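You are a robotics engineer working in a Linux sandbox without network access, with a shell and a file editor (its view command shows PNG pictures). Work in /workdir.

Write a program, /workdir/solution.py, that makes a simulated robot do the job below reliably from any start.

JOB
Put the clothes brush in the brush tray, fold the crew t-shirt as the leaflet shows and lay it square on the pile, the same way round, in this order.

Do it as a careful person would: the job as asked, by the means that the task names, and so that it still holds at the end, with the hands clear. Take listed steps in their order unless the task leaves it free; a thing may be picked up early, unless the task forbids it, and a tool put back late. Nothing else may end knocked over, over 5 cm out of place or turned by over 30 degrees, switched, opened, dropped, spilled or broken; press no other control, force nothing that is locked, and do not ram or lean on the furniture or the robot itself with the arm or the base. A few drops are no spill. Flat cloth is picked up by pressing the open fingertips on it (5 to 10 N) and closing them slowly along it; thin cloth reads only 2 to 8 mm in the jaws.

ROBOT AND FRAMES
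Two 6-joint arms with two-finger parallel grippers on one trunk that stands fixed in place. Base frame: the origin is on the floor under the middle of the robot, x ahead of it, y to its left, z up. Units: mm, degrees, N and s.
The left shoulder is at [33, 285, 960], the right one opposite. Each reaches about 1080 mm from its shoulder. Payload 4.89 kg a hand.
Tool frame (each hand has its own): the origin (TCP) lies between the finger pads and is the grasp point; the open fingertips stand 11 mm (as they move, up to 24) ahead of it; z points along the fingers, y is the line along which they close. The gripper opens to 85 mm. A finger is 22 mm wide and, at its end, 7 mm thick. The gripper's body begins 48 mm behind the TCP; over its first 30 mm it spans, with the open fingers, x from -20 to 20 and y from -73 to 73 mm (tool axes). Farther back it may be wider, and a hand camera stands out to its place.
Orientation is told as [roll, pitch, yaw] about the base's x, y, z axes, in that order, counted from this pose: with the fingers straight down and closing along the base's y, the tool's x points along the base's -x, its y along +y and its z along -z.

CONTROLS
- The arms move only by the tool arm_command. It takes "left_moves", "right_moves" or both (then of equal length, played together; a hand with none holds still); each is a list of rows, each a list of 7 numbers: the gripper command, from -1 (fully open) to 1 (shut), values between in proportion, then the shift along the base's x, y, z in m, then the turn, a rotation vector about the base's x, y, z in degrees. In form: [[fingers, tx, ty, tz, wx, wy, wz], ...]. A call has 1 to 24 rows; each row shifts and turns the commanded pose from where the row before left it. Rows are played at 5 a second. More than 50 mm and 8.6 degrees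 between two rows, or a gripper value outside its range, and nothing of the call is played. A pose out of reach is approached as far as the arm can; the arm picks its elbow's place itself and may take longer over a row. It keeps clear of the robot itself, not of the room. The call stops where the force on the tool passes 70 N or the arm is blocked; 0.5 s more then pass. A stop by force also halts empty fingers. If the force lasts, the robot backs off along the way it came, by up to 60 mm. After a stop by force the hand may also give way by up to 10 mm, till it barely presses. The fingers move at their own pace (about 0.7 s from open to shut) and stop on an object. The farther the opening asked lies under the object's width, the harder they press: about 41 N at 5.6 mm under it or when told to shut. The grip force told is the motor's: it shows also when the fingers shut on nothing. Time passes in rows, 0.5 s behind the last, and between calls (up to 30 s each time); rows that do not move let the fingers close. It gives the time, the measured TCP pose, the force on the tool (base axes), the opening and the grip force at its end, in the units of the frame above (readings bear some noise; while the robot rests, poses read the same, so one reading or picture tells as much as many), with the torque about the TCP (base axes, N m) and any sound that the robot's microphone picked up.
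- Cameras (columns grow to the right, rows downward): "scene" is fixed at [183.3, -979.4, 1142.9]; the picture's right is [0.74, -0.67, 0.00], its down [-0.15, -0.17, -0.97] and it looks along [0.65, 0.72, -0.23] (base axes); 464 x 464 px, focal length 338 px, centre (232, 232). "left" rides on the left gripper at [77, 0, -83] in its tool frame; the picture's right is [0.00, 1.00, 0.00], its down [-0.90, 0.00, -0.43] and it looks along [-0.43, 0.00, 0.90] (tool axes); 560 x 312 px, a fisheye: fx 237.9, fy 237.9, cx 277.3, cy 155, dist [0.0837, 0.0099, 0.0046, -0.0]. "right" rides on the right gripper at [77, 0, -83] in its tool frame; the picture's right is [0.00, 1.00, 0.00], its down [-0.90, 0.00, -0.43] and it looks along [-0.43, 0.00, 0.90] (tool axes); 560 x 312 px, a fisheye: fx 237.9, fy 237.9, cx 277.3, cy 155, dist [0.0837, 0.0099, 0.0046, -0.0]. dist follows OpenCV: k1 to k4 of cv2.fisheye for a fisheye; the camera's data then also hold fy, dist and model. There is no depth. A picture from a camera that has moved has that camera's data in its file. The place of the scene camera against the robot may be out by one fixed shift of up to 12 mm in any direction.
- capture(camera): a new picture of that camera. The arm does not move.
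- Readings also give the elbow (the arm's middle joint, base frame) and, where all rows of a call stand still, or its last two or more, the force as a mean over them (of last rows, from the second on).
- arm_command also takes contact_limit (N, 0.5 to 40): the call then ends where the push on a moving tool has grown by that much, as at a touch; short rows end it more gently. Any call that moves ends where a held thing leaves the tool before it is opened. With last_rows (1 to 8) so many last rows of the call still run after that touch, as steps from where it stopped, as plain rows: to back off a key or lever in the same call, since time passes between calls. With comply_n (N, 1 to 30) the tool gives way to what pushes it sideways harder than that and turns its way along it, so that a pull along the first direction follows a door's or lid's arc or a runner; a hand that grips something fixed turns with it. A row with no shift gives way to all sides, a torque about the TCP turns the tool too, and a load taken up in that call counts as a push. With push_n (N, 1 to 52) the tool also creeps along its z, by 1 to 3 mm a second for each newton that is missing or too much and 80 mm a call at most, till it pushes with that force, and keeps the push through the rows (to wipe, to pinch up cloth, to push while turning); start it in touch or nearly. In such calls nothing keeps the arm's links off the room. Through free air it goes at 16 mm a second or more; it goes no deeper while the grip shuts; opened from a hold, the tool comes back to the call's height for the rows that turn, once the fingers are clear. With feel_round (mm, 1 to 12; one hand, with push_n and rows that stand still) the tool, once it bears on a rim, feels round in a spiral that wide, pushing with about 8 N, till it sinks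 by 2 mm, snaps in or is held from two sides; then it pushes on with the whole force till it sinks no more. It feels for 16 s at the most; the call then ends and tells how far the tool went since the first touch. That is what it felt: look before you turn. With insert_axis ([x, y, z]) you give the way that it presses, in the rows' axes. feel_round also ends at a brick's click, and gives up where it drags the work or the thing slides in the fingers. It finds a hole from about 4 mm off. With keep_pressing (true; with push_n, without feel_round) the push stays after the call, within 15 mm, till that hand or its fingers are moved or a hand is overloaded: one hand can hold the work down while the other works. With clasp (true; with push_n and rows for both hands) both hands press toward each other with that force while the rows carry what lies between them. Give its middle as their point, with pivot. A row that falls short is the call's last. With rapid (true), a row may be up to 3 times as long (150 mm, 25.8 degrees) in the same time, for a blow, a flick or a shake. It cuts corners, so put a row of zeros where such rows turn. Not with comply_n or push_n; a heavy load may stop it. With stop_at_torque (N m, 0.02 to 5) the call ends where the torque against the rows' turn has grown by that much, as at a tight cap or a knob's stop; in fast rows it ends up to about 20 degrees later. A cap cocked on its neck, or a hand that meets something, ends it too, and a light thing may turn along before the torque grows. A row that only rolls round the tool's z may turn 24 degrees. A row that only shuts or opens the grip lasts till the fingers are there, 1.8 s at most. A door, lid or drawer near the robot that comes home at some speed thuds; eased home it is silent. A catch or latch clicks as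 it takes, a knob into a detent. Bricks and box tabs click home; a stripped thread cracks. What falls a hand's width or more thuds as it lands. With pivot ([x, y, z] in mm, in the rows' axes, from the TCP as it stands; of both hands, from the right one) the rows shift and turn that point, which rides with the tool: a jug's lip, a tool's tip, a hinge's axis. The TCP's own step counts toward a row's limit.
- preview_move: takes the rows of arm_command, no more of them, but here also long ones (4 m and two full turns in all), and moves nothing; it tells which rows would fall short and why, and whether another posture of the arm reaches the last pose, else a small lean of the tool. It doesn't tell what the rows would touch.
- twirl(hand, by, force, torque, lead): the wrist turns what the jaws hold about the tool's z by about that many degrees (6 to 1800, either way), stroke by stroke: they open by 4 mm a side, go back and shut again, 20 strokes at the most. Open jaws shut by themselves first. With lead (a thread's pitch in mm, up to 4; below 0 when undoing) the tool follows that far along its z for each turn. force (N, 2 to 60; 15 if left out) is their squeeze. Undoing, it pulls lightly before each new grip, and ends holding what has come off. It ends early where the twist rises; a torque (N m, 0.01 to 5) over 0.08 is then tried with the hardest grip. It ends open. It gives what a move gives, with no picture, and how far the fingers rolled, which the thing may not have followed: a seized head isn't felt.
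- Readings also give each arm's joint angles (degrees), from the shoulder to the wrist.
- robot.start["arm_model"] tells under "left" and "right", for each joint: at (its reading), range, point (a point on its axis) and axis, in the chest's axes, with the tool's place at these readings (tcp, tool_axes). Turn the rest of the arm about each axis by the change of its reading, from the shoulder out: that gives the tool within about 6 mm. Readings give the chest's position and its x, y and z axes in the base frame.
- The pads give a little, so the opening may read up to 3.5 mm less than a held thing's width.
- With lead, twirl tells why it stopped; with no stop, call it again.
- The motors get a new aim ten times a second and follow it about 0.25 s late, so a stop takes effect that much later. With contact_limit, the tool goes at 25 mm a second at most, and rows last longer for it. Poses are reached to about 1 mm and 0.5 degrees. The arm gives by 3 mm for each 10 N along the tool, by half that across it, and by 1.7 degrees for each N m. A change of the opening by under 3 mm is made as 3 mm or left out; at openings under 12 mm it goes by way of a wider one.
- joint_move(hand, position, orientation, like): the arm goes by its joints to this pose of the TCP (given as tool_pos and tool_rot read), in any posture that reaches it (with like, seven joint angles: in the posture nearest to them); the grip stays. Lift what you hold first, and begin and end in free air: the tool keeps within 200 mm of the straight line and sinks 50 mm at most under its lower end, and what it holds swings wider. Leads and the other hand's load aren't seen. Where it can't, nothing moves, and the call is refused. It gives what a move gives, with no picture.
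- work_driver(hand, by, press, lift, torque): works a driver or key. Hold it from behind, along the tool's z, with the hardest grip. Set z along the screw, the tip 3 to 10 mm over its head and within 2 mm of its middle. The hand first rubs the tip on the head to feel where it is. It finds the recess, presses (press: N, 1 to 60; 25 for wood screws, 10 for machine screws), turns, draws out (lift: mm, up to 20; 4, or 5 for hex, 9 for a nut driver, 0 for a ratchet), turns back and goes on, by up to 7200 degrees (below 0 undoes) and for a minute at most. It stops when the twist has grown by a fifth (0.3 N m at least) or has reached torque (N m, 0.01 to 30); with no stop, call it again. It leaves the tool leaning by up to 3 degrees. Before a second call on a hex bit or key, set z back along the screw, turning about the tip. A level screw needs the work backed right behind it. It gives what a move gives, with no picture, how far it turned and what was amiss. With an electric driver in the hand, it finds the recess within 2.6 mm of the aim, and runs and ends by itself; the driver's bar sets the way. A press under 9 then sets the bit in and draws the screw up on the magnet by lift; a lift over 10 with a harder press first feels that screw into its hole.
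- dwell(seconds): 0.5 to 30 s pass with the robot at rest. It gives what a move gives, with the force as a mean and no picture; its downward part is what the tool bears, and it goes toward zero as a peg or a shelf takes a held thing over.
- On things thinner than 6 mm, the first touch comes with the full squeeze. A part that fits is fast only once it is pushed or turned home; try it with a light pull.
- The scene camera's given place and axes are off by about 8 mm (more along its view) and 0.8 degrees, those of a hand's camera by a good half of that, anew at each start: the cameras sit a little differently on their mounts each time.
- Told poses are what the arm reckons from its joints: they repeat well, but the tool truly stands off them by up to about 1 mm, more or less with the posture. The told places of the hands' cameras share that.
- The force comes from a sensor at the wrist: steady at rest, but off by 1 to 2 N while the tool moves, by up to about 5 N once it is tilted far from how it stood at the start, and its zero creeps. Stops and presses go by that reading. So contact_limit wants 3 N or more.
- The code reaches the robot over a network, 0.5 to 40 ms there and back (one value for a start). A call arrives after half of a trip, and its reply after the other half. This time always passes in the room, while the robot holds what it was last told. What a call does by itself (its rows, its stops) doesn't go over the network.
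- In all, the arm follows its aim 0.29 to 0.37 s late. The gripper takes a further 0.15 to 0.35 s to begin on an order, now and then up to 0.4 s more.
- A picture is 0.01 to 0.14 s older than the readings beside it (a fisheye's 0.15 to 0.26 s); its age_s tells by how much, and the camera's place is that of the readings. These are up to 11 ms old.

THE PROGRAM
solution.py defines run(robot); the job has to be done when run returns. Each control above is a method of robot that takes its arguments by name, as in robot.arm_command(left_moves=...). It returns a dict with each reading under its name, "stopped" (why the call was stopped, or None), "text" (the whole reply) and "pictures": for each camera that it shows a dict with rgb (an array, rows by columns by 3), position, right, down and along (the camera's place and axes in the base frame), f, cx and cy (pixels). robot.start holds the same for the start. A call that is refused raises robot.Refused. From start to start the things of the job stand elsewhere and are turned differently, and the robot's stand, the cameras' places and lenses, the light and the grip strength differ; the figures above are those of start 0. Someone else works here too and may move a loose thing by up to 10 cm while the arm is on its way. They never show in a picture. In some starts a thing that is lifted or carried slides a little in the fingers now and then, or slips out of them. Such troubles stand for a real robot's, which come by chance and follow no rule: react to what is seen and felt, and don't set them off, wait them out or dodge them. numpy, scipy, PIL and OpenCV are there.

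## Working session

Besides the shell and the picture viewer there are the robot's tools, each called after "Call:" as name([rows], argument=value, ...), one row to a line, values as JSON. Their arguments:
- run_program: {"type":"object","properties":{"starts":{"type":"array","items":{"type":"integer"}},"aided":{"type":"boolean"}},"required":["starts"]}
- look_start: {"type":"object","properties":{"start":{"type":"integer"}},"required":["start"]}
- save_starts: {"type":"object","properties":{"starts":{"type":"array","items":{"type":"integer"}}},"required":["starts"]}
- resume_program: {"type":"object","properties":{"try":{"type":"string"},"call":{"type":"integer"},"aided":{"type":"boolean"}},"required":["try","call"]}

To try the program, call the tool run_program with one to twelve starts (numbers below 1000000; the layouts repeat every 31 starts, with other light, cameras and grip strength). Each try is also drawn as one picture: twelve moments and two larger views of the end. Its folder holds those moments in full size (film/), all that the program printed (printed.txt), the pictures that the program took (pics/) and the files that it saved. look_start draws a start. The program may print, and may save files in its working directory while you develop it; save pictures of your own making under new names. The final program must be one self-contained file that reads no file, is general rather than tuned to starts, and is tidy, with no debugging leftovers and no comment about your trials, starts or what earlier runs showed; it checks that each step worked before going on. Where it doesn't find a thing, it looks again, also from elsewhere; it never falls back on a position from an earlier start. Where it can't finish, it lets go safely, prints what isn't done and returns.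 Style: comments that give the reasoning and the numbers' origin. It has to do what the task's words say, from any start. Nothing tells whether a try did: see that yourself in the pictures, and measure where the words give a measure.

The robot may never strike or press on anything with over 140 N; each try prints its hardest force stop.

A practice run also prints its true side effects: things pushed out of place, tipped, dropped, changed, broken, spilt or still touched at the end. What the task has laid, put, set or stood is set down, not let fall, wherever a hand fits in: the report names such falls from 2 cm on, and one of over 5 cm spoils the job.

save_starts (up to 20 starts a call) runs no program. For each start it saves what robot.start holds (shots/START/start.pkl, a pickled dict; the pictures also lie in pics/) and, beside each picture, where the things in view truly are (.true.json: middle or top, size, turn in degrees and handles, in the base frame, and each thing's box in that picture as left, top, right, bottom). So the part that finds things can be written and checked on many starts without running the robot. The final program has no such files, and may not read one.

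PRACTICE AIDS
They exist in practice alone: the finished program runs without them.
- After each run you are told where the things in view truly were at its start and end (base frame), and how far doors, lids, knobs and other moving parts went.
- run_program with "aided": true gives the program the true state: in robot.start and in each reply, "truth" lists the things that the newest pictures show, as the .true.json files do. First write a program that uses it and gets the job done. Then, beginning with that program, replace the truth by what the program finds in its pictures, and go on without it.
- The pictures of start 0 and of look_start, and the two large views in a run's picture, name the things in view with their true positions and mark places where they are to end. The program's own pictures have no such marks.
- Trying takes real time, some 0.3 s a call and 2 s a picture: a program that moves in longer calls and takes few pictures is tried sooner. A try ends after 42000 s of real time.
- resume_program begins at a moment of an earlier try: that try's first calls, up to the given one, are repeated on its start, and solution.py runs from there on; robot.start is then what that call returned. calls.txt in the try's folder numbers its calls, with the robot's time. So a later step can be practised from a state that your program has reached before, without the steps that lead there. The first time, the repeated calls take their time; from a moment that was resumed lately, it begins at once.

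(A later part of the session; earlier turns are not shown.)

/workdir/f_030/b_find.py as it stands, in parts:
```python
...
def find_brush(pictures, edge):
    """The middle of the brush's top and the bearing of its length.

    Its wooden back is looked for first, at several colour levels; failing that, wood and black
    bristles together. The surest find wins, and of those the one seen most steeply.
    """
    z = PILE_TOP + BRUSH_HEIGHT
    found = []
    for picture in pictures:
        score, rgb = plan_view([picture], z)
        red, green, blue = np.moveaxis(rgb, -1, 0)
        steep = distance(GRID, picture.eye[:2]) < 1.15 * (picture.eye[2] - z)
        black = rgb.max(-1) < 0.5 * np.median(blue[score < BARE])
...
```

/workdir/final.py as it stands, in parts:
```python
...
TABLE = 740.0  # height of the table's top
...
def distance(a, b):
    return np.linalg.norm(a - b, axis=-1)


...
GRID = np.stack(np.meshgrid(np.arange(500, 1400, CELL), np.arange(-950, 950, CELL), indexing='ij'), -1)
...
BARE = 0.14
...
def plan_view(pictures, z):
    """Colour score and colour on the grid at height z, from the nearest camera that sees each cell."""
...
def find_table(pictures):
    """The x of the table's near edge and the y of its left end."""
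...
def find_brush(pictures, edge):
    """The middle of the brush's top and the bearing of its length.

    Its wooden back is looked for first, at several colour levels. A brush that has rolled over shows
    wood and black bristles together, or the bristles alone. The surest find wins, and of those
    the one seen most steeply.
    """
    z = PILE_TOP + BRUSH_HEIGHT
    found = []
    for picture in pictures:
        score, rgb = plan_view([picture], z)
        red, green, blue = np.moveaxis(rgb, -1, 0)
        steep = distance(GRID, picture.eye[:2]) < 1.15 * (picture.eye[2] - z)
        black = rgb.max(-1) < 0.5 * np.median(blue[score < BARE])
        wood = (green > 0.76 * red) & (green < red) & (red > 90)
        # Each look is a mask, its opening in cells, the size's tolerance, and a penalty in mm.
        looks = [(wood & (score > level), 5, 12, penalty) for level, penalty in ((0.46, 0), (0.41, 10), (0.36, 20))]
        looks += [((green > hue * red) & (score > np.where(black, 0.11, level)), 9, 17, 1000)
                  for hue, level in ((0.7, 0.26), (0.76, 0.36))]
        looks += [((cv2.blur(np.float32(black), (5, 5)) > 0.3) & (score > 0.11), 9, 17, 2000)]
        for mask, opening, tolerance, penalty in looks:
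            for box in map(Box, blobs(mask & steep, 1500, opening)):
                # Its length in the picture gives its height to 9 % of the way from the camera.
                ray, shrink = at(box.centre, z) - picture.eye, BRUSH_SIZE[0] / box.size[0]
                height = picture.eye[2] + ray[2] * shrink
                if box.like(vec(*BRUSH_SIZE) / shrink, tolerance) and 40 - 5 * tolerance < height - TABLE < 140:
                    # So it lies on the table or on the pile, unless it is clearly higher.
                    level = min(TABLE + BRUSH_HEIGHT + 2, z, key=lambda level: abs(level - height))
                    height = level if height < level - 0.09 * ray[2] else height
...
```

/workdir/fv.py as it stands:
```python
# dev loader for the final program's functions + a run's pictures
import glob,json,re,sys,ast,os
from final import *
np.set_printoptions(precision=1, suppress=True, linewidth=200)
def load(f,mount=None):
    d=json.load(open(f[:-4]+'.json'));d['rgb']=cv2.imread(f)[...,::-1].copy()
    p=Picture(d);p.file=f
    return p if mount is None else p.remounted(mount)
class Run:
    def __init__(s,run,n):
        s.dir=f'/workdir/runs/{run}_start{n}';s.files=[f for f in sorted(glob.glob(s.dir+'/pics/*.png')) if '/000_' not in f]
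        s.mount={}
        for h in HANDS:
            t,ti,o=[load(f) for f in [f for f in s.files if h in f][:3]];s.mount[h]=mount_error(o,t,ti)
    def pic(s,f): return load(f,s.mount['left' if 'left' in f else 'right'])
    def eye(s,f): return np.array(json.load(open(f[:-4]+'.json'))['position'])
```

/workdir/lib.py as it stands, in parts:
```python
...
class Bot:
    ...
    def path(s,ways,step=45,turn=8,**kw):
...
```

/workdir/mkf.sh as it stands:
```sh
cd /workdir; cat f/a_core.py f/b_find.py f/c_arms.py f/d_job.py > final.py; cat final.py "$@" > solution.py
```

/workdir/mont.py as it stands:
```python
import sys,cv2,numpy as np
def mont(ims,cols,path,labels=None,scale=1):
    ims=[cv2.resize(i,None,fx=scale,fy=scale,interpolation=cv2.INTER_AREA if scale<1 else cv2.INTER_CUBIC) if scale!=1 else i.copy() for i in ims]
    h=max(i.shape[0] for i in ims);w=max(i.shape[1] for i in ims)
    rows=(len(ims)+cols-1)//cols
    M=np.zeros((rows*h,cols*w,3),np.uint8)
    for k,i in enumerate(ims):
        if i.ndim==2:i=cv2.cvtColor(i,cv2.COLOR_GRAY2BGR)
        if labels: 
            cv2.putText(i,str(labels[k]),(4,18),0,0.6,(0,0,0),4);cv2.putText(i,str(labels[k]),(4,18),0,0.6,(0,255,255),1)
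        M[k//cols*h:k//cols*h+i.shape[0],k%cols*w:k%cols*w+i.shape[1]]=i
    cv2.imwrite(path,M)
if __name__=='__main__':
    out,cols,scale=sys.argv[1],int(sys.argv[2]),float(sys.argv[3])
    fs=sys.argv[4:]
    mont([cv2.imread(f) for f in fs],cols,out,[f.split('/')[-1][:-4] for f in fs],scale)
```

Call:
run_program(starts=[4132,4218,4291,4319,4358,4467,4510,4533,4578,4592,4636,4662], aided=true)

```text
start 4132: the program ran to its end; ended at 142 s after 108 calls; force stops 0; side effects: none; picture: runs/034_start4132/film.png
truly, at the start (base frame, mm): clothes brush middle [833.0, -436.0, 796.0], turned -76.0 degrees; crew tray top [684.0, 375.0, 744.0], turned 11.0 degrees; orange crew t-shirt middle [845.0, 65.0, 749.0], its own corners (two of the hem, then the upper outer ends) [[927.0, -36.0, 775.0], [772.0, 131.0, 765.0], [892.0, -250.0, 741.0], [832.0, 417.0, 741.0]], the middle of its top edge [1032.0, 108.0, 742.0], 50% lying open; brush tray middle [684.0, 375.0, 751.0], turned 11.0 degrees
truly, at the end (base frame, mm): clothes brush middle [687.0, 366.0, 765.0], turned -169.0 degrees; crew tray top [684.0, 375.0, 744.0], turned 11.0 degrees; orange crew t-shirt middle [845.0, 65.0, 749.0], its own corners (two of the hem, then the upper outer ends) [[927.0, -36.0, 775.0], [772.0, 131.0, 765.0], [891.0, -250.0, 741.0], [832.0, 417.0, 741.0]], the middle of its top edge [1032.0, 108.0, 742.0], 50% lying open; brush tray middle [684.0, 375.0, 751.0], turned 11.0 degrees
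Stopped: a hand did not get to its place.
Not done: put the brush in the tray; slide the tray aside; take the shirt up; spread it face down; fold its far side in; slide its near side onto the table; fold its near side in; slide it back; fold its hem up; bring the pile near; lay the shirt on the pile; pat it flat; put the pile back; put the tray back.

start 4218: the program ran to its end; ended at 132 s after 89 calls; force stops 0; side effects: none; picture: runs/034_start4218/film.png
truly, at the start (base frame, mm): clothes brush middle [843.0, -310.0, 796.0], turned -86.0 degrees; crew tray top [677.0, 456.0, 744.0], turned -1.0 degrees; orange crew t-shirt middle [845.0, 215.0, 749.0], its own corners (two of the hem, then the upper outer ends) [[927.0, 114.0, 775.0], [772.0, 281.0, 765.0], [892.0, -100.0, 741.0], [833.0, 567.0, 741.0]], the middle of its top edge [1032.0, 258.0, 742.0], 50% lying open; brush tray middle [677.0, 456.0, 751.0], turned -1.0 degrees
truly, at the end (base frame, mm): clothes brush middle [677.0, 444.0, 760.0], turned -1.0 degrees; crew tray top [676.0, 459.0, 744.0], turned -1.0 degrees; orange crew t-shirt middle [845.0, 214.0, 749.0], its own corners (two of the hem, then the upper outer ends) [[927.0, 114.0, 775.0], [771.0, 280.0, 766.0], [892.0, -100.0, 741.0], [833.0, 567.0, 741.0]], the middle of its top edge [1032.0, 258.0, 742.0], 50% lying open; brush tray middle [676.0, 459.0, 751.0], turned -1.0 degrees; tile leaflet middle [650.0, -932.0, 873.0], turned 0.0 degrees
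Stopped: test ends here.
Not done: take the shirt up; spread it face down; fold its far side in; slide its near side onto the table; fold its near side in; slide it back; fold its hem up; bring the pile near; lay the shirt on the pile; pat it flat; put the pile back; put the tray back.

start 4291: the program ran to its end; ended at 130 s after 88 calls; force stops 0; side effects: none; picture: runs/034_start4291/film.png
truly, at the start (base frame, mm): clothes brush middle [910.0, -349.0, 796.0], turned -76.0 degrees; crew tray top [736.0, 390.0, 744.0], turned -1.0 degrees; orange crew t-shirt middle [895.0, 165.0, 749.0], its own corners (two of the hem, then the upper outer ends) [[977.0, 64.0, 775.0], [822.0, 231.0, 765.0], [942.0, -150.0, 741.0], [882.0, 517.0, 741.0]], the middle of its top edge [1082.0, 208.0, 742.0], 50% lying open; brush tray middle [736.0, 390.0, 751.0], turned -1.0 degrees
truly, at the end (base frame, mm): clothes brush middle [744.0, 384.0, 760.0], turned -180.0 degrees; crew tray top [741.0, 388.0, 744.0], turned 0.0 degrees; orange crew t-shirt middle [895.0, 165.0, 749.0], its own corners (two of the hem, then the upper outer ends) [[977.0, 63.0, 775.0], [821.0, 238.0, 760.0], [942.0, -150.0, 741.0], [883.0, 517.0, 741.0]], the middle of its top edge [1082.0, 208.0, 742.0], 50% lying open; brush tray middle [741.0, 388.0, 751.0], turned 0.0 degrees
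Stopped: test ends here.
Not done: take the shirt up; spread it face down; fold its far side in; slide its near side onto the table; fold its near side in; slide it back; fold its hem up; bring the pile near; lay the shirt on the pile; pat it flat; put the pile back; put the tray back.

start 4319: the program ran to its end; ended at 137 s after 100 calls; force stops 0; side effects: none; picture: runs/034_start4319/film.png
truly, at the start (base frame, mm): clothes brush middle [876.0, -371.0, 796.0], turned -83.0 degrees; crew tray top [755.0, 383.0, 744.0], turned -20.0 degrees; orange crew t-shirt middle [895.0, 115.0, 749.0], its own corners (two of the hem, then the upper outer ends) [[977.0, 14.0, 775.0], [822.0, 181.0, 765.0], [942.0, -200.0, 741.0], [882.0, 467.0, 741.0]], the middle of its top edge [1082.0, 158.0, 742.0], 50% lying open; brush tray middle [755.0, 383.0, 751.0], turned -20.0 degrees
truly, at the end (base frame, mm): clothes brush middle [759.0, 382.0, 760.0], turned 162.0 degrees; crew tray top [759.0, 384.0, 744.0], turned -19.0 degrees; orange crew t-shirt middle [895.0, 115.0, 749.0], its own corners (two of the hem, then the upper outer ends) [[977.0, 14.0, 775.0], [821.0, 181.0, 759.0], [942.0, -200.0, 741.0], [883.0, 467.0, 741.0]], the middle of its top edge [1082.0, 158.0, 742.0], 50% lying open; brush tray middle [759.0, 384.0, 751.0], turned -19.0 degrees
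Stopped: test ends here.
Not done: take the shirt up; spread it face down; fold its far side in; slide its near side onto the table; fold its near side in; slide it back; fold its hem up; bring the pile near; lay the shirt on the pile; pat it flat; put the pile back; put the tray back.

start 4358: the program ran to its end; ended at 185 s after 142 calls; force stops 0; side effects: none; picture: runs/034_start4358/film.png
truly, at the start (base frame, mm): clothes brush middle [853.0, -477.0, 796.0], turned -81.0 degrees; crew tray top [727.0, 351.0, 744.0], turned 7.0 degrees; orange crew t-shirt middle [845.0, 15.0, 749.0], its own corners (two of the hem, then the upper outer ends) [[927.0, -86.0, 775.0], [772.0, 81.0, 765.0], [892.0, -299.0, 741.0], [832.0, 368.0, 741.0]], the middle of its top edge [1032.0, 59.0, 742.0], 50% lying open; brush tray middle [727.0, 351.0, 751.0], turned 7.0 degrees
truly, at the end (base frame, mm): clothes brush middle [738.0, 357.0, 760.0], turned 9.0 degrees; crew tray top [731.0, 357.0, 744.0], turned 8.0 degrees; orange crew t-shirt middle [845.0, 15.0, 749.0], its own corners (two of the hem, then the upper outer ends) [[927.0, -86.0, 775.0], [772.0, 81.0, 765.0], [892.0, -299.0, 741.0], [832.0, 368.0, 741.0]], the middle of its top edge [1032.0, 59.0, 742.0], 50% lying open; brush tray middle [731.0, 357.0, 751.0], turned 8.0 degrees
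Stopped: test ends here.
Not done: take the shirt up; spread it face down; fold its far side in; slide its near side onto the table; fold its near side in; slide it back; fold its hem up; bring the pile near; lay the shirt on the pile; pat it flat; put the pile back; put the tray back.

start 4467: the program ran to its end; ended at 236 s after 179 calls; force stops 0; side effects: none; picture: runs/034_start4467/film.png
truly, at the start (base frame, mm): clothes brush middle [850.0, -380.0, 796.0], turned -81.0 degrees; crew tray top [694.0, 403.0, 744.0], turned -16.0 degrees; orange crew t-shirt middle [845.0, 115.0, 749.0], its own corners (two of the hem, then the upper outer ends) [[927.0, 14.0, 775.0], [772.0, 181.0, 765.0], [892.0, -200.0, 741.0], [832.0, 467.0, 741.0]], the middle of its top edge [1032.0, 158.0, 742.0], 50% lying open; brush tray middle [694.0, 403.0, 751.0], turned -16.0 degrees
truly, at the end (base frame, mm): clothes brush middle [647.0, 417.0, 769.0], turned 165.0 degrees; crew tray top [672.0, 405.0, 744.0], turned -15.0 degrees; orange crew t-shirt middle [790.0, 279.0, 758.0], its own corners (two of the hem, then the upper outer ends) [[814.0, 285.0, 802.0], [711.0, 416.0, 745.0], [660.0, 60.0, 741.0], [880.0, 501.0, 741.0]], the middle of its top edge [972.0, 151.0, 742.0], 39% lying open; brush tray middle [672.0, 405.0, 751.0], turned -15.0 degrees
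Stopped: the brush does not get into the tray.
Not done: put the brush in the tray; slide the tray aside; take the shirt up; spread it face down; fold its far side in; slide its near side onto the table; fold its near side in; slide it back; fold its hem up; bring the pile near; lay the shirt on the pile; pat it flat; put the pile back; put the tray back.

start 4510: the program ran to its end; ended at 129 s after 85 calls; force stops 0; side effects: none; picture: runs/034_start4510/film.png
truly, at the start (base frame, mm): clothes brush middle [850.0, -349.0, 796.0], turned -70.0 degrees; crew tray top [696.0, 421.0, 744.0], turned 18.0 degrees; orange crew t-shirt middle [845.0, 165.0, 749.0], its own corners (two of the hem, then the upper outer ends) [[927.0, 64.0, 775.0], [772.0, 231.0, 765.0], [892.0, -150.0, 741.0], [832.0, 517.0, 741.0]], the middle of its top edge [1032.0, 208.0, 742.0], 50% lying open; brush tray middle [696.0, 421.0, 751.0], turned 18.0 degrees
truly, at the end (base frame, mm): clothes brush middle [723.0, 431.0, 764.0], turned -159.0 degrees; crew tray top [706.0, 425.0, 744.0], turned 18.0 degrees; orange crew t-shirt middle [845.0, 164.0, 749.0], its own corners (two of the hem, then the upper outer ends) [[927.0, 64.0, 775.0], [777.0, 213.0, 763.0], [892.0, -150.0, 741.0], [833.0, 518.0, 741.0]], the middle of its top edge [1032.0, 208.0, 742.0], 50% lying open; brush tray middle [706.0, 425.0, 751.0], turned 18.0 degrees
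Stopped: test ends here.
Not done: take the shirt up; spread it face down; fold its far side in; slide its near side onto the table; fold its near side in; slide it back; fold its hem up; bring the pile near; lay the shirt on the pile; pat it flat; put the pile back; put the tray back.

start 4533: the program ran to its end; ended at 129 s after 86 calls; force stops 0; side effects: none; picture: runs/034_start4533/film.png
truly, at the start (base frame, mm): clothes brush middle [830.0, -501.0, 796.0], turned -73.0 degrees; crew tray top [720.0, 348.0, 744.0], turned 1.0 degrees; orange crew t-shirt middle [845.0, 15.0, 749.0], its own corners (two of the hem, then the upper outer ends) [[927.0, -86.0, 775.0], [772.0, 81.0, 765.0], [892.0, -300.0, 741.0], [832.0, 367.0, 741.0]], the middle of its top edge [1032.0, 58.0, 742.0], 50% lying open; brush tray middle [720.0, 348.0, 751.0], turned 1.0 degrees
truly, at the end (base frame, mm): clothes brush middle [730.0, 345.0, 760.0], turned 180.0 degrees; crew tray top [725.0, 349.0, 744.0], turned 0.0 degrees; orange crew t-shirt middle [845.0, 15.0, 749.0], its own corners (two of the hem, then the upper outer ends) [[927.0, -86.0, 775.0], [772.0, 81.0, 764.0], [892.0, -300.0, 741.0], [833.0, 367.0, 741.0]], the middle of its top edge [1032.0, 58.0, 742.0], 50% lying open; brush tray middle [725.0, 349.0, 751.0], turned 0.0 degrees; folded crew t-shirt middle [842.0, -512.0, 769.0], turned -83.0 degrees
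Stopped: test ends here.
Not done: take the shirt up; spread it face down; fold its far side in; slide its near side onto the table; fold its near side in; slide it back; fold its hem up; bring the pile near; lay the shirt on the pile; pat it flat; put the pile back; put the tray back.

start 4578: the program ran to its end; ended at 160 s after 111 calls; force stops 0; side effects: none; picture: runs/034_start4578/film.png
truly, at the start (base frame, mm): clothes brush middle [818.0, -299.0, 796.0], turned -77.0 degrees; crew tray top [690.0, 419.0, 744.0], turned -6.0 degrees; orange crew t-shirt middle [845.0, 215.0, 749.0], its own corners (two of the hem, then the upper outer ends) [[927.0, 114.0, 775.0], [772.0, 281.0, 765.0], [892.0, -100.0, 741.0], [833.0, 567.0, 741.0]], the middle of its top edge [1032.0, 258.0, 742.0], 50% lying open; brush tray middle [690.0, 419.0, 751.0], turned -6.0 degrees; folded crew t-shirt middle [830.0, -311.0, 769.0], turned -88.0 degrees; folded crew t-shirt middle [836.0, -306.0, 749.0], turned -91.0 degrees
truly, at the end (base frame, mm): clothes brush middle [698.0, 422.0, 760.0], turned 177.0 degrees; crew tray top [694.0, 425.0, 744.0], turned -5.0 degrees; orange crew t-shirt middle [845.0, 215.0, 749.0], its own corners (two of the hem, then the upper outer ends) [[927.0, 114.0, 775.0], [772.0, 272.0, 762.0], [892.0, -100.0, 741.0], [833.0, 567.0, 741.0]], the middle of its top edge [1032.0, 258.0, 742.0], 50% lying open; brush tray middle [694.0, 425.0, 751.0], turned -5.0 degrees; tile leaflet middle [650.0, -932.0, 873.0], turned 0.0 degrees
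Stopped: test ends here.
Not done: take the shirt up; spread it face down; fold its far side in; slide its near side onto the table; fold its near side in; slide it back; fold its hem up; bring the pile near; lay the shirt on the pile; pat it flat; put the pile back; put the tray back.

start 4592: the program ran to its end; ended at 129 s after 87 calls; force stops 0; side effects: none; picture: runs/034_start4592/film.png
truly, at the start (base frame, mm): clothes brush middle [848.0, -448.0, 796.0], turned -90.0 degrees; crew tray top [707.0, 310.0, 744.0], turned 8.0 degrees; orange crew t-shirt middle [845.0, 65.0, 749.0], its own corners (two of the hem, then the upper outer ends) [[927.0, -36.0, 775.0], [772.0, 131.0, 765.0], [892.0, -250.0, 741.0], [832.0, 417.0, 741.0]], the middle of its top edge [1032.0, 108.0, 742.0], 50% lying open; brush tray middle [707.0, 310.0, 751.0], turned 8.0 degrees
truly, at the end (base frame, mm): clothes brush middle [711.0, 296.0, 760.0], turned 8.0 degrees; crew tray top [709.0, 311.0, 744.0], turned 7.0 degrees; orange crew t-shirt middle [845.0, 65.0, 749.0], its own corners (two of the hem, then the upper outer ends) [[927.0, -36.0, 775.0], [772.0, 131.0, 765.0], [892.0, -250.0, 741.0], [832.0, 417.0, 741.0]], the middle of its top edge [1032.0, 108.0, 742.0], 50% lying open
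Stopped: test ends here.
Not done: take the shirt up; spread it face down; fold its far side in; slide its near side onto the table; fold its near side in; slide it back; fold its hem up; bring the pile near; lay the shirt on the pile; pat it flat; put the pile back; put the tray back.

start 4636: the program ran to its end; ended at 132 s after 88 calls; force stops 0; side effects: none; picture: runs/034_start4636/film.png
truly, at the start (base frame, mm): clothes brush middle [825.0, -364.0, 796.0], turned -77.0 degrees; crew tray top [724.0, 458.0, 744.0], turned -3.0 degrees; orange crew t-shirt middle [845.0, 165.0, 749.0], its own corners (two of the hem, then the upper outer ends) [[927.0, 64.0, 775.0], [772.0, 231.0, 765.0], [892.0, -150.0, 741.0], [832.0, 517.0, 741.0]], the middle of its top edge [1032.0, 208.0, 742.0], 50% lying open; brush tray middle [724.0, 458.0, 751.0], turned -3.0 degrees; folded crew t-shirt middle [836.0, -376.0, 769.0], turned -87.0 degrees; folded crew t-shirt middle [840.0, -371.0, 749.0], turned -90.0 degrees
truly, at the end (base frame, mm): clothes brush middle [723.0, 455.0, 765.0], turned 177.0 degrees; crew tray top [726.0, 457.0, 744.0], turned -3.0 degrees; orange crew t-shirt middle [845.0, 165.0, 749.0], its own corners (two of the hem, then the upper outer ends) [[927.0, 64.0, 775.0], [772.0, 230.0, 757.0], [892.0, -150.0, 741.0], [832.0, 517.0, 741.0]], the middle of its top edge [1032.0, 208.0, 742.0], 50% lying open; brush tray middle [726.0, 457.0, 751.0], turned -3.0 degrees
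Stopped: test ends here.
Not done: take the shirt up; spread it face down; fold its far side in; slide its near side onto the table; fold its near side in; slide it back; fold its hem up; bring the pile near; lay the shirt on the pile; pat it flat; put the pile back; put the tray back.

start 4662: the program ran to its end; ended at 131 s after 88 calls; force stops 0; side effects: none; picture: runs/034_start4662/film.png
truly, at the start (base frame, mm): clothes brush middle [833.0, -392.0, 796.0], turned -69.0 degrees; crew tray top [722.0, 433.0, 744.0], turned -9.0 degrees; orange crew t-shirt middle [845.0, 115.0, 749.0], its own corners (two of the hem, then the upper outer ends) [[927.0, 14.0, 775.0], [772.0, 181.0, 765.0], [892.0, -200.0, 741.0], [832.0, 467.0, 741.0]], the middle of its top edge [1032.0, 158.0, 742.0], 50% lying open; brush tray middle [722.0, 433.0, 751.0], turned -9.0 degrees
truly, at the end (base frame, mm): clothes brush middle [715.0, 421.0, 764.0], turned 172.0 degrees; crew tray top [723.0, 433.0, 744.0], turned -9.0 degrees; orange crew t-shirt middle [845.0, 115.0, 749.0], its own corners (two of the hem, then the upper outer ends) [[927.0, 14.0, 775.0], [772.0, 181.0, 765.0], [892.0, -200.0, 741.0], [832.0, 467.0, 741.0]], the middle of its top edge [1032.0, 158.0, 742.0], 50% lying open; brush tray middle [723.0, 433.0, 751.0], turned -9.0 degrees
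Stopped: test ends here.
Not done: take the shirt up; spread it face down; fold its far side in; slide its near side onto the table; fold its near side in; slide it back; fold its hem up; bring the pile near; lay the shirt on the pile; pat it flat; put the pile back; put the tray back.
```

```bash
cd /workdir && sh mkf.sh; R=runs/034_start; ls ${R}4132/pics | grep png | tr '\n' ' '; echo; tail -32 ${R}4132/calls.txt | cut -c1-200; ls ${R}4467/pics | grep png | tr '\n' ' '; cat ${R}4467/log.txt
```

```text
000_left.png 000_right.png 000_scene.png 002_left.png 003_right.png 006_left.png 007_right.png 009_left.png 010_right.png 012_left.png 013_right.png 016_left.png 017_right.png 019_left.png 020_right.png 024_right.png 039_left.png 040_right.png 046_left.png 053_left.png 061_left.png 064_left.png 065_right.png 067_left.png 068_right.png 072_left.png 077_left.png 079_left.png 080_right.png 083_left.png 084_right.png 086_left.png 087_right.png 091_left.png 096_left.png 099_left.png 100_right.png 102_left.png 103_right.png 105_left.png 106_right.png 110_left.png 115_left.png 117_left.png 118_right.png 120_left.png 121_right.png 
77 100.5 s arm_command
78 103.4 s arm_command
79 103.4 s capture
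80 106.4 s arm_command
81 106.4 s capture
82 106.5 s capture
83 108.5 s arm_command
84 108.5 s capture
85 108.6 s capture
86 111.0 s arm_command
87 111.0 s capture
88 111.1 s capture
89 113.7 s arm_command
90 116.6 s arm_command
91 116.7 s capture
92 117.7 s arm_command
93 118.9 s arm_command
94 121.8 s arm_command
95 121.8 s capture
96 124.8 s arm_command
97 124.9 s capture
98 124.9 s capture
99 127.0 s arm_command
100 127.0 s capture
101 127.0 s capture
102 129.0 s arm_command
103 131.9 s arm_command
104 134.2 s arm_command
105 135.2 s arm_command
106 136.1 s arm_command
107 139.0 s arm_command
108 141.7 s arm_command
000_left.png 000_right.png 000_scene.png 002_left.png 003_right.png 006_left.png 007_right.png 009_left.png 010_right.png 012_left.png 013_right.png 016_left.png 017_right.png 019_left.png 020_right.png 024_right.png 037_left.png 038_right.png 043_left.png 056_left.png 058_left.png 059_right.png 065_left.png 080_left.png 083_left.png 084_right.png 088_left.png 090_left.png 099_left.png 108_left.png 110_left.png 111_right.png 114_left.png 115_right.png 117_left.png 118_right.png 120_left.png 121_right.png 125_left.png 127_left.png 134_left.png 136_left.png 138_left.png 147_left.png 149_left.png 150_right.png 152_left.png 153_right.png 155_left.png 156_right.png 158_left.png 159_right.png 163_left.png 165_left.png 174_left.png 176_left.png 177_right.png 180_left.png 181_right.png 183_left.png 184_right.png 186_left.png 187_right.png 190_left.png 198_left.png 201_left.png 202_right.png 204_left.png 205_right.png 207_left.png 208_right.png drop ('left', 1, 0.7) 83.7 [723.8, 125.0, 942.6]
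```

```bash
cd /workdir && R=runs/034_start; python3 mont.py v/a.png 3 1 ${R}4132/pics/{061,072,115,120}_left.png ${R}4467/pics/{043,056,058,065,080,088,090,108}_left.png
```

```text
(no output)
```

View /workdir/v/a.png

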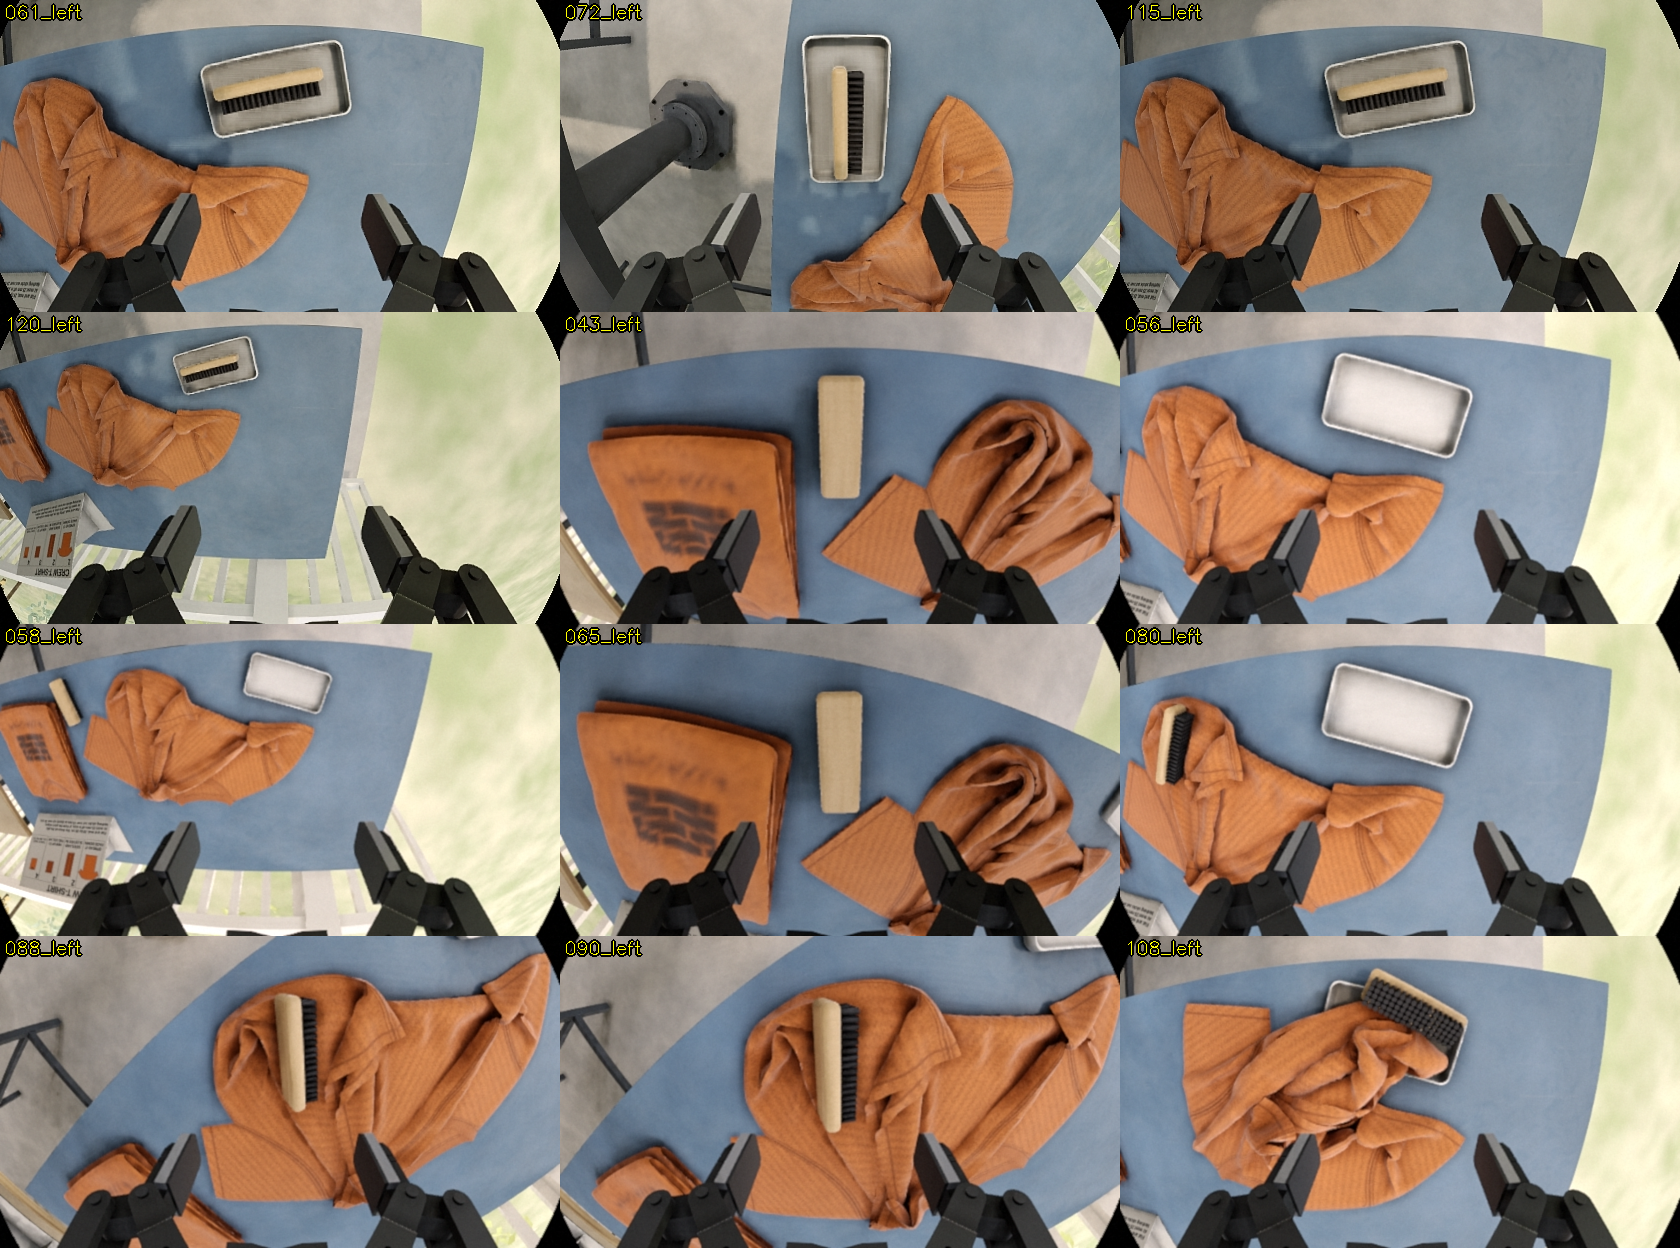

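```bash
cd /workdir && cp final.py final_034.py && python3 - <<'E'
def edit(p,pairs):
    s=open(p).read()
    for a,b in pairs:
        assert s.count(a)==1,(a,s.count(a));s=s.replace(a,b)
    open(p,'w').write(s)
edit('f/b_find.py',[("""((0.7, 0.26), (0.76, 0.36))]
        looks += [((cv2.blur(np.float32(black), (5, 5)) > 0.3) & (score > 0.11), 9, 17, 2000)]
""","""((0.7, 0.26), (0.76, 0.36), (0.76, 0.46))]
"""),
("""    Its wooden back is looked for first, at several colour levels. A brush that has rolled over shows
    wood and black bristles together, or the bristles alone. The surest find wins, and of those
    the one seen most steeply.""","""    Its wooden back is looked for first, at several colour levels; failing that, wood and black
    bristles together. The surest find wins, and of those the one seen most steeply.""")])
E
sh mkf.sh
cat > t35.py <<'E'
from fv import *
import final_034 as old
from multiprocessing import Pool
def one(d):
    run,s=d[5:].split('_start');R=Run(run,s);fs=[f for f in R.files if 'scene' not in f]
    edge,le=find_table([R.pic(f) for f in fs[4:6]]);out=[]
    for f in fs[10:]:
        if R.eye(f)[2]<960: continue
        P=R.pic(f);a,b=old.find_brush([P],edge),find_brush([P],edge)
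        if (a is None)!=(b is None) or a and distance(a[0],b[0])>2.5 or (b is None and 'left' in f and 1055<R.eye(f)[2]<1065):
            out.append(f'{d[5:]} {os.path.basename(f)} eye {R.eye(f).round()} old {a and a[0]} new {b and b[0]}')
    return out
if __name__=='__main__':
    with Pool(2) as p: res=p.map(one,sorted(sum((glob.glob(f'runs/{r}_*') for r in sys.argv[1:]),[])))
    print('\n'.join(sum(res,[])))
E
time python3 t35.py 033 034 2>&1 | cut -c1-200
```

```text
033_start4132 079_left.png eye [ 682.  374. 1060.] old [687.6 350.8 775. ] new None
033_start4132 086_left.png eye [669. 432. 989.] old [686.6 355.8 775. ] new None
033_start4132 091_left.png eye [ 683.  375. 1060.] old [686.9 351.3 775. ] new None
033_start4132 099_left.png eye [666. 432. 988.] old [686.3 356.5 775. ] new None
033_start4132 103_left.png eye [ 682.  374. 1060.] old [687.1 352.8 775. ] new None
033_start4132 111_left.png eye [663. 432. 989.] old [686.8 356.6 775. ] new None
033_start4132 115_left.png eye [ 682.  376. 1060.] old [687.7 351.7 775. ] new None
033_start4132 122_left.png eye [664. 432. 989.] old [686.2 355.6 775. ] new None
033_start4132 127_left.png eye [ 682.  374. 1060.] old [687.3 350.7 775. ] new None
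033_start4191 059_left.png eye [ 758.  386. 1060.] old None new None
033_start4191 080_left.png eye [ 754.  387. 1060.] old None new None
033_start4218 057_left.png eye [ 677.  459. 1061.] old None new None
033_start4218 088_left.png eye [ 599.  380. 1290.] old [666.9 435.3 775. ] new [669. 432. 775.]
033_start4218 103_left.png eye [ 599.  379. 1289.] old [672.3 426.7 775. ] new [669. 431. 775.]
033_start4218 121_left.png eye [ 600.  380. 1290.] old [673.3 423.4 775. ] new [669.  433.1 775. ]
033_start4444 058_left.png eye [ 680.  487. 1060.] old None new None
033_start4444 073_left.png eye [ 643.  286. 1046.] old [890.4 211.1 775. ] new None
034_start4132 061_left.png eye [ 682.  377. 1060.] old None new None
034_start4132 067_left.png eye [ 599.  520. 1290.] old [675.8 375.2 812. ] new [683.5 366.2 775. ]
034_start4132 077_left.png eye [ 682.  373. 1060.] old None new None
034_start4132 083_left.png eye [ 599.  519. 1290.] old None new [683.5 366.  775. ]
034_start4132 096_left.png eye [ 682.  372. 1060.] old None new None
034_start4132 102_left.png eye [ 600.  518. 1289.] old None new [684.8 360.8 775. ]
034_start4132 115_left.png eye [ 684.  372. 1060.] old None new None
034_start4218 057_left.png eye [ 677.  460. 1060.] old None new None
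034_start4218 077_left.png eye [ 660.  328. 1176.] old None new [1040.8  457.7  775. ]
034_start4218 086_left.png eye [ 676.  458. 1060.] old [678.  433.3 775. ] new [677.3 438.9 775. ]
034_start4358 060_left.png eye [ 733.  357. 1060.] old [711.2 344.3 775. ] new [713.4 346.3 775. ]
034_start4358 082_left.png eye [ 733.  357. 1061.] old None new [713.5 345.6 775. ]
034_start4358 095_left.png eye [ 602.  380. 1291.] old None new [703.8 347.6 812. ]
034_start4358 103_left.png eye [ 638.  394. 1028.] old None new [710.9 344.6 775. ]
034_start4467 117_left.png eye [ 548.  282. 1290.] old [677.7 429.  775. ] new None
034_start4467 149_left.png eye [ 598.  381. 1290.] old [680.3 415.5 775. ] new [678.6 412.2 775. ]
034_start4467 152_left.png eye [ 598.  521. 1291.] old [665.1 409.2 812. ] new None
034_start4467 174_left.png eye [ 694.  408. 1061.] old [690.6 730.8 775. ] new [662.2 410.5 812. ]
034_start4467 180_left.png eye [ 598.  521. 1290.] old [656.8 420.2 812. ] new [663.3 419.2 775. ]
034_start4467 183_left.png eye [ 549.  281. 1291.] old [656.2 411.7 812. ] new [664.1 421.7 775. ]
034_start4467 186_left.png eye [ 599.  381. 1290.] old [652.3 405.2 812. ] new None
034_start4467 190_left.png eye [ 630.  333. 1027.] old [655.7 401.8 812. ] new None
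034_start4467 201_left.png eye [ 598.  381. 1292.] old [635.8 408.5 812. ] new None
034_start4467 204_left.png eye [ 599.  521. 1291.] old [635.6 419.8 812. ] new None
034_start4467 207_left.png eye [ 549.  281. 1292.] old [623.5 391.3 868.1] new [647.9 424.2 775. ]
034_start4510 058_left.png eye [ 700.  423. 1060.] old None new None
034_start4636 095_left.png eye [ 714.  744. 1060.] old [722. 739. 812.] new [716.3 737.4 775. ]
034_start4636 097_left.png eye [ 711.  739. 1060.] old [720.2 740.3 775. ] new [715.6 741.5 775. ]
034_start4636 107_left.png eye [ 721.  454. 1060.] old [731.9 451.9 775. ] new None
034_start4662 064_right.png eye [ 600. -299. 1290.] old [639.  193.6 775. ] new [640.7 191.4 775. ]
034_start4662 075_left.png eye [ 684.  233. 1046.] old [800.8 203.8 775. ] new None
034_start4662 095_left.png eye [ 712.  698. 1060.] old [727.8 697.8 775. ] new [722.1 696.6 775. ]
034_start4662 097_left.png eye [ 710.  696. 1060.] old [726.  694.7 775. ] new [721.4 693.5 775. ]
034_start4662 107_left.png eye [ 720.  432. 1060.] old [711.8 418.5 775. ] new [710.1 423.8 775. ]
real	1m26.326s
user	2m18.559s
sys	0m21.205s
```

```bash
cd /workdir && cat > t36.py <<'E'
from fv import *
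from mont import mont
cases=[('033',4132,'079',(684,375)),('034',4132,'061',(684,375)),('034',4132,'064',(684,375)),('034',4132,'072',(684,375)),('033',4218,'101',(677,456)),('034',4636,'107',(724,455)),('034',4358,'082',(727,351)),('034',4467,'088',(700,120)),('033',4291,'061',(745,310))]
ims=[];labs=[]
for run,s,n,tt in cases:
    R=Run(run,s);P=R.pic(f'{R.dir}/pics/{n}_left.png')
    score, rgb = plan_view([P], TABLE + 35)
    red, green, blue = np.moveaxis(rgb, -1, 0)
    black = rgb.max(-1) < 0.5 * np.median(blue[score < BARE])
    i,j=np.int32((np.array(tt)-GRID[0,0])/2);sl=np.s_[i-45:i+45,j-60:j+60]
    cm=lambda a:cv2.applyColorMap(np.uint8(np.clip(np.nan_to_num(a[sl])*255,0,255)),cv2.COLORMAP_TURBO)
    g=lambda m:np.dstack([np.uint8(m[sl])*255]*3)
    dark=(cv2.blur(np.float32(black), (5, 5)) > 0.3)&(score>.11)
    ims.append(np.vstack([np.uint8(np.clip(np.nan_to_num(rgb[sl][...,::-1]),0,255)),cm(score),cm(rgb.max(-1)/np.median(blue[score < BARE])/2),g(black),g(dark),g((green>.76*red)&(score>.5)),g((green>.7*red)&(dark|(score>.5)))]));labs.append(f'{s} {n}')
mont(ims,9,'v/a.png',labs,1.5)
E
python3 t36.py
```

```text
(no output)
```

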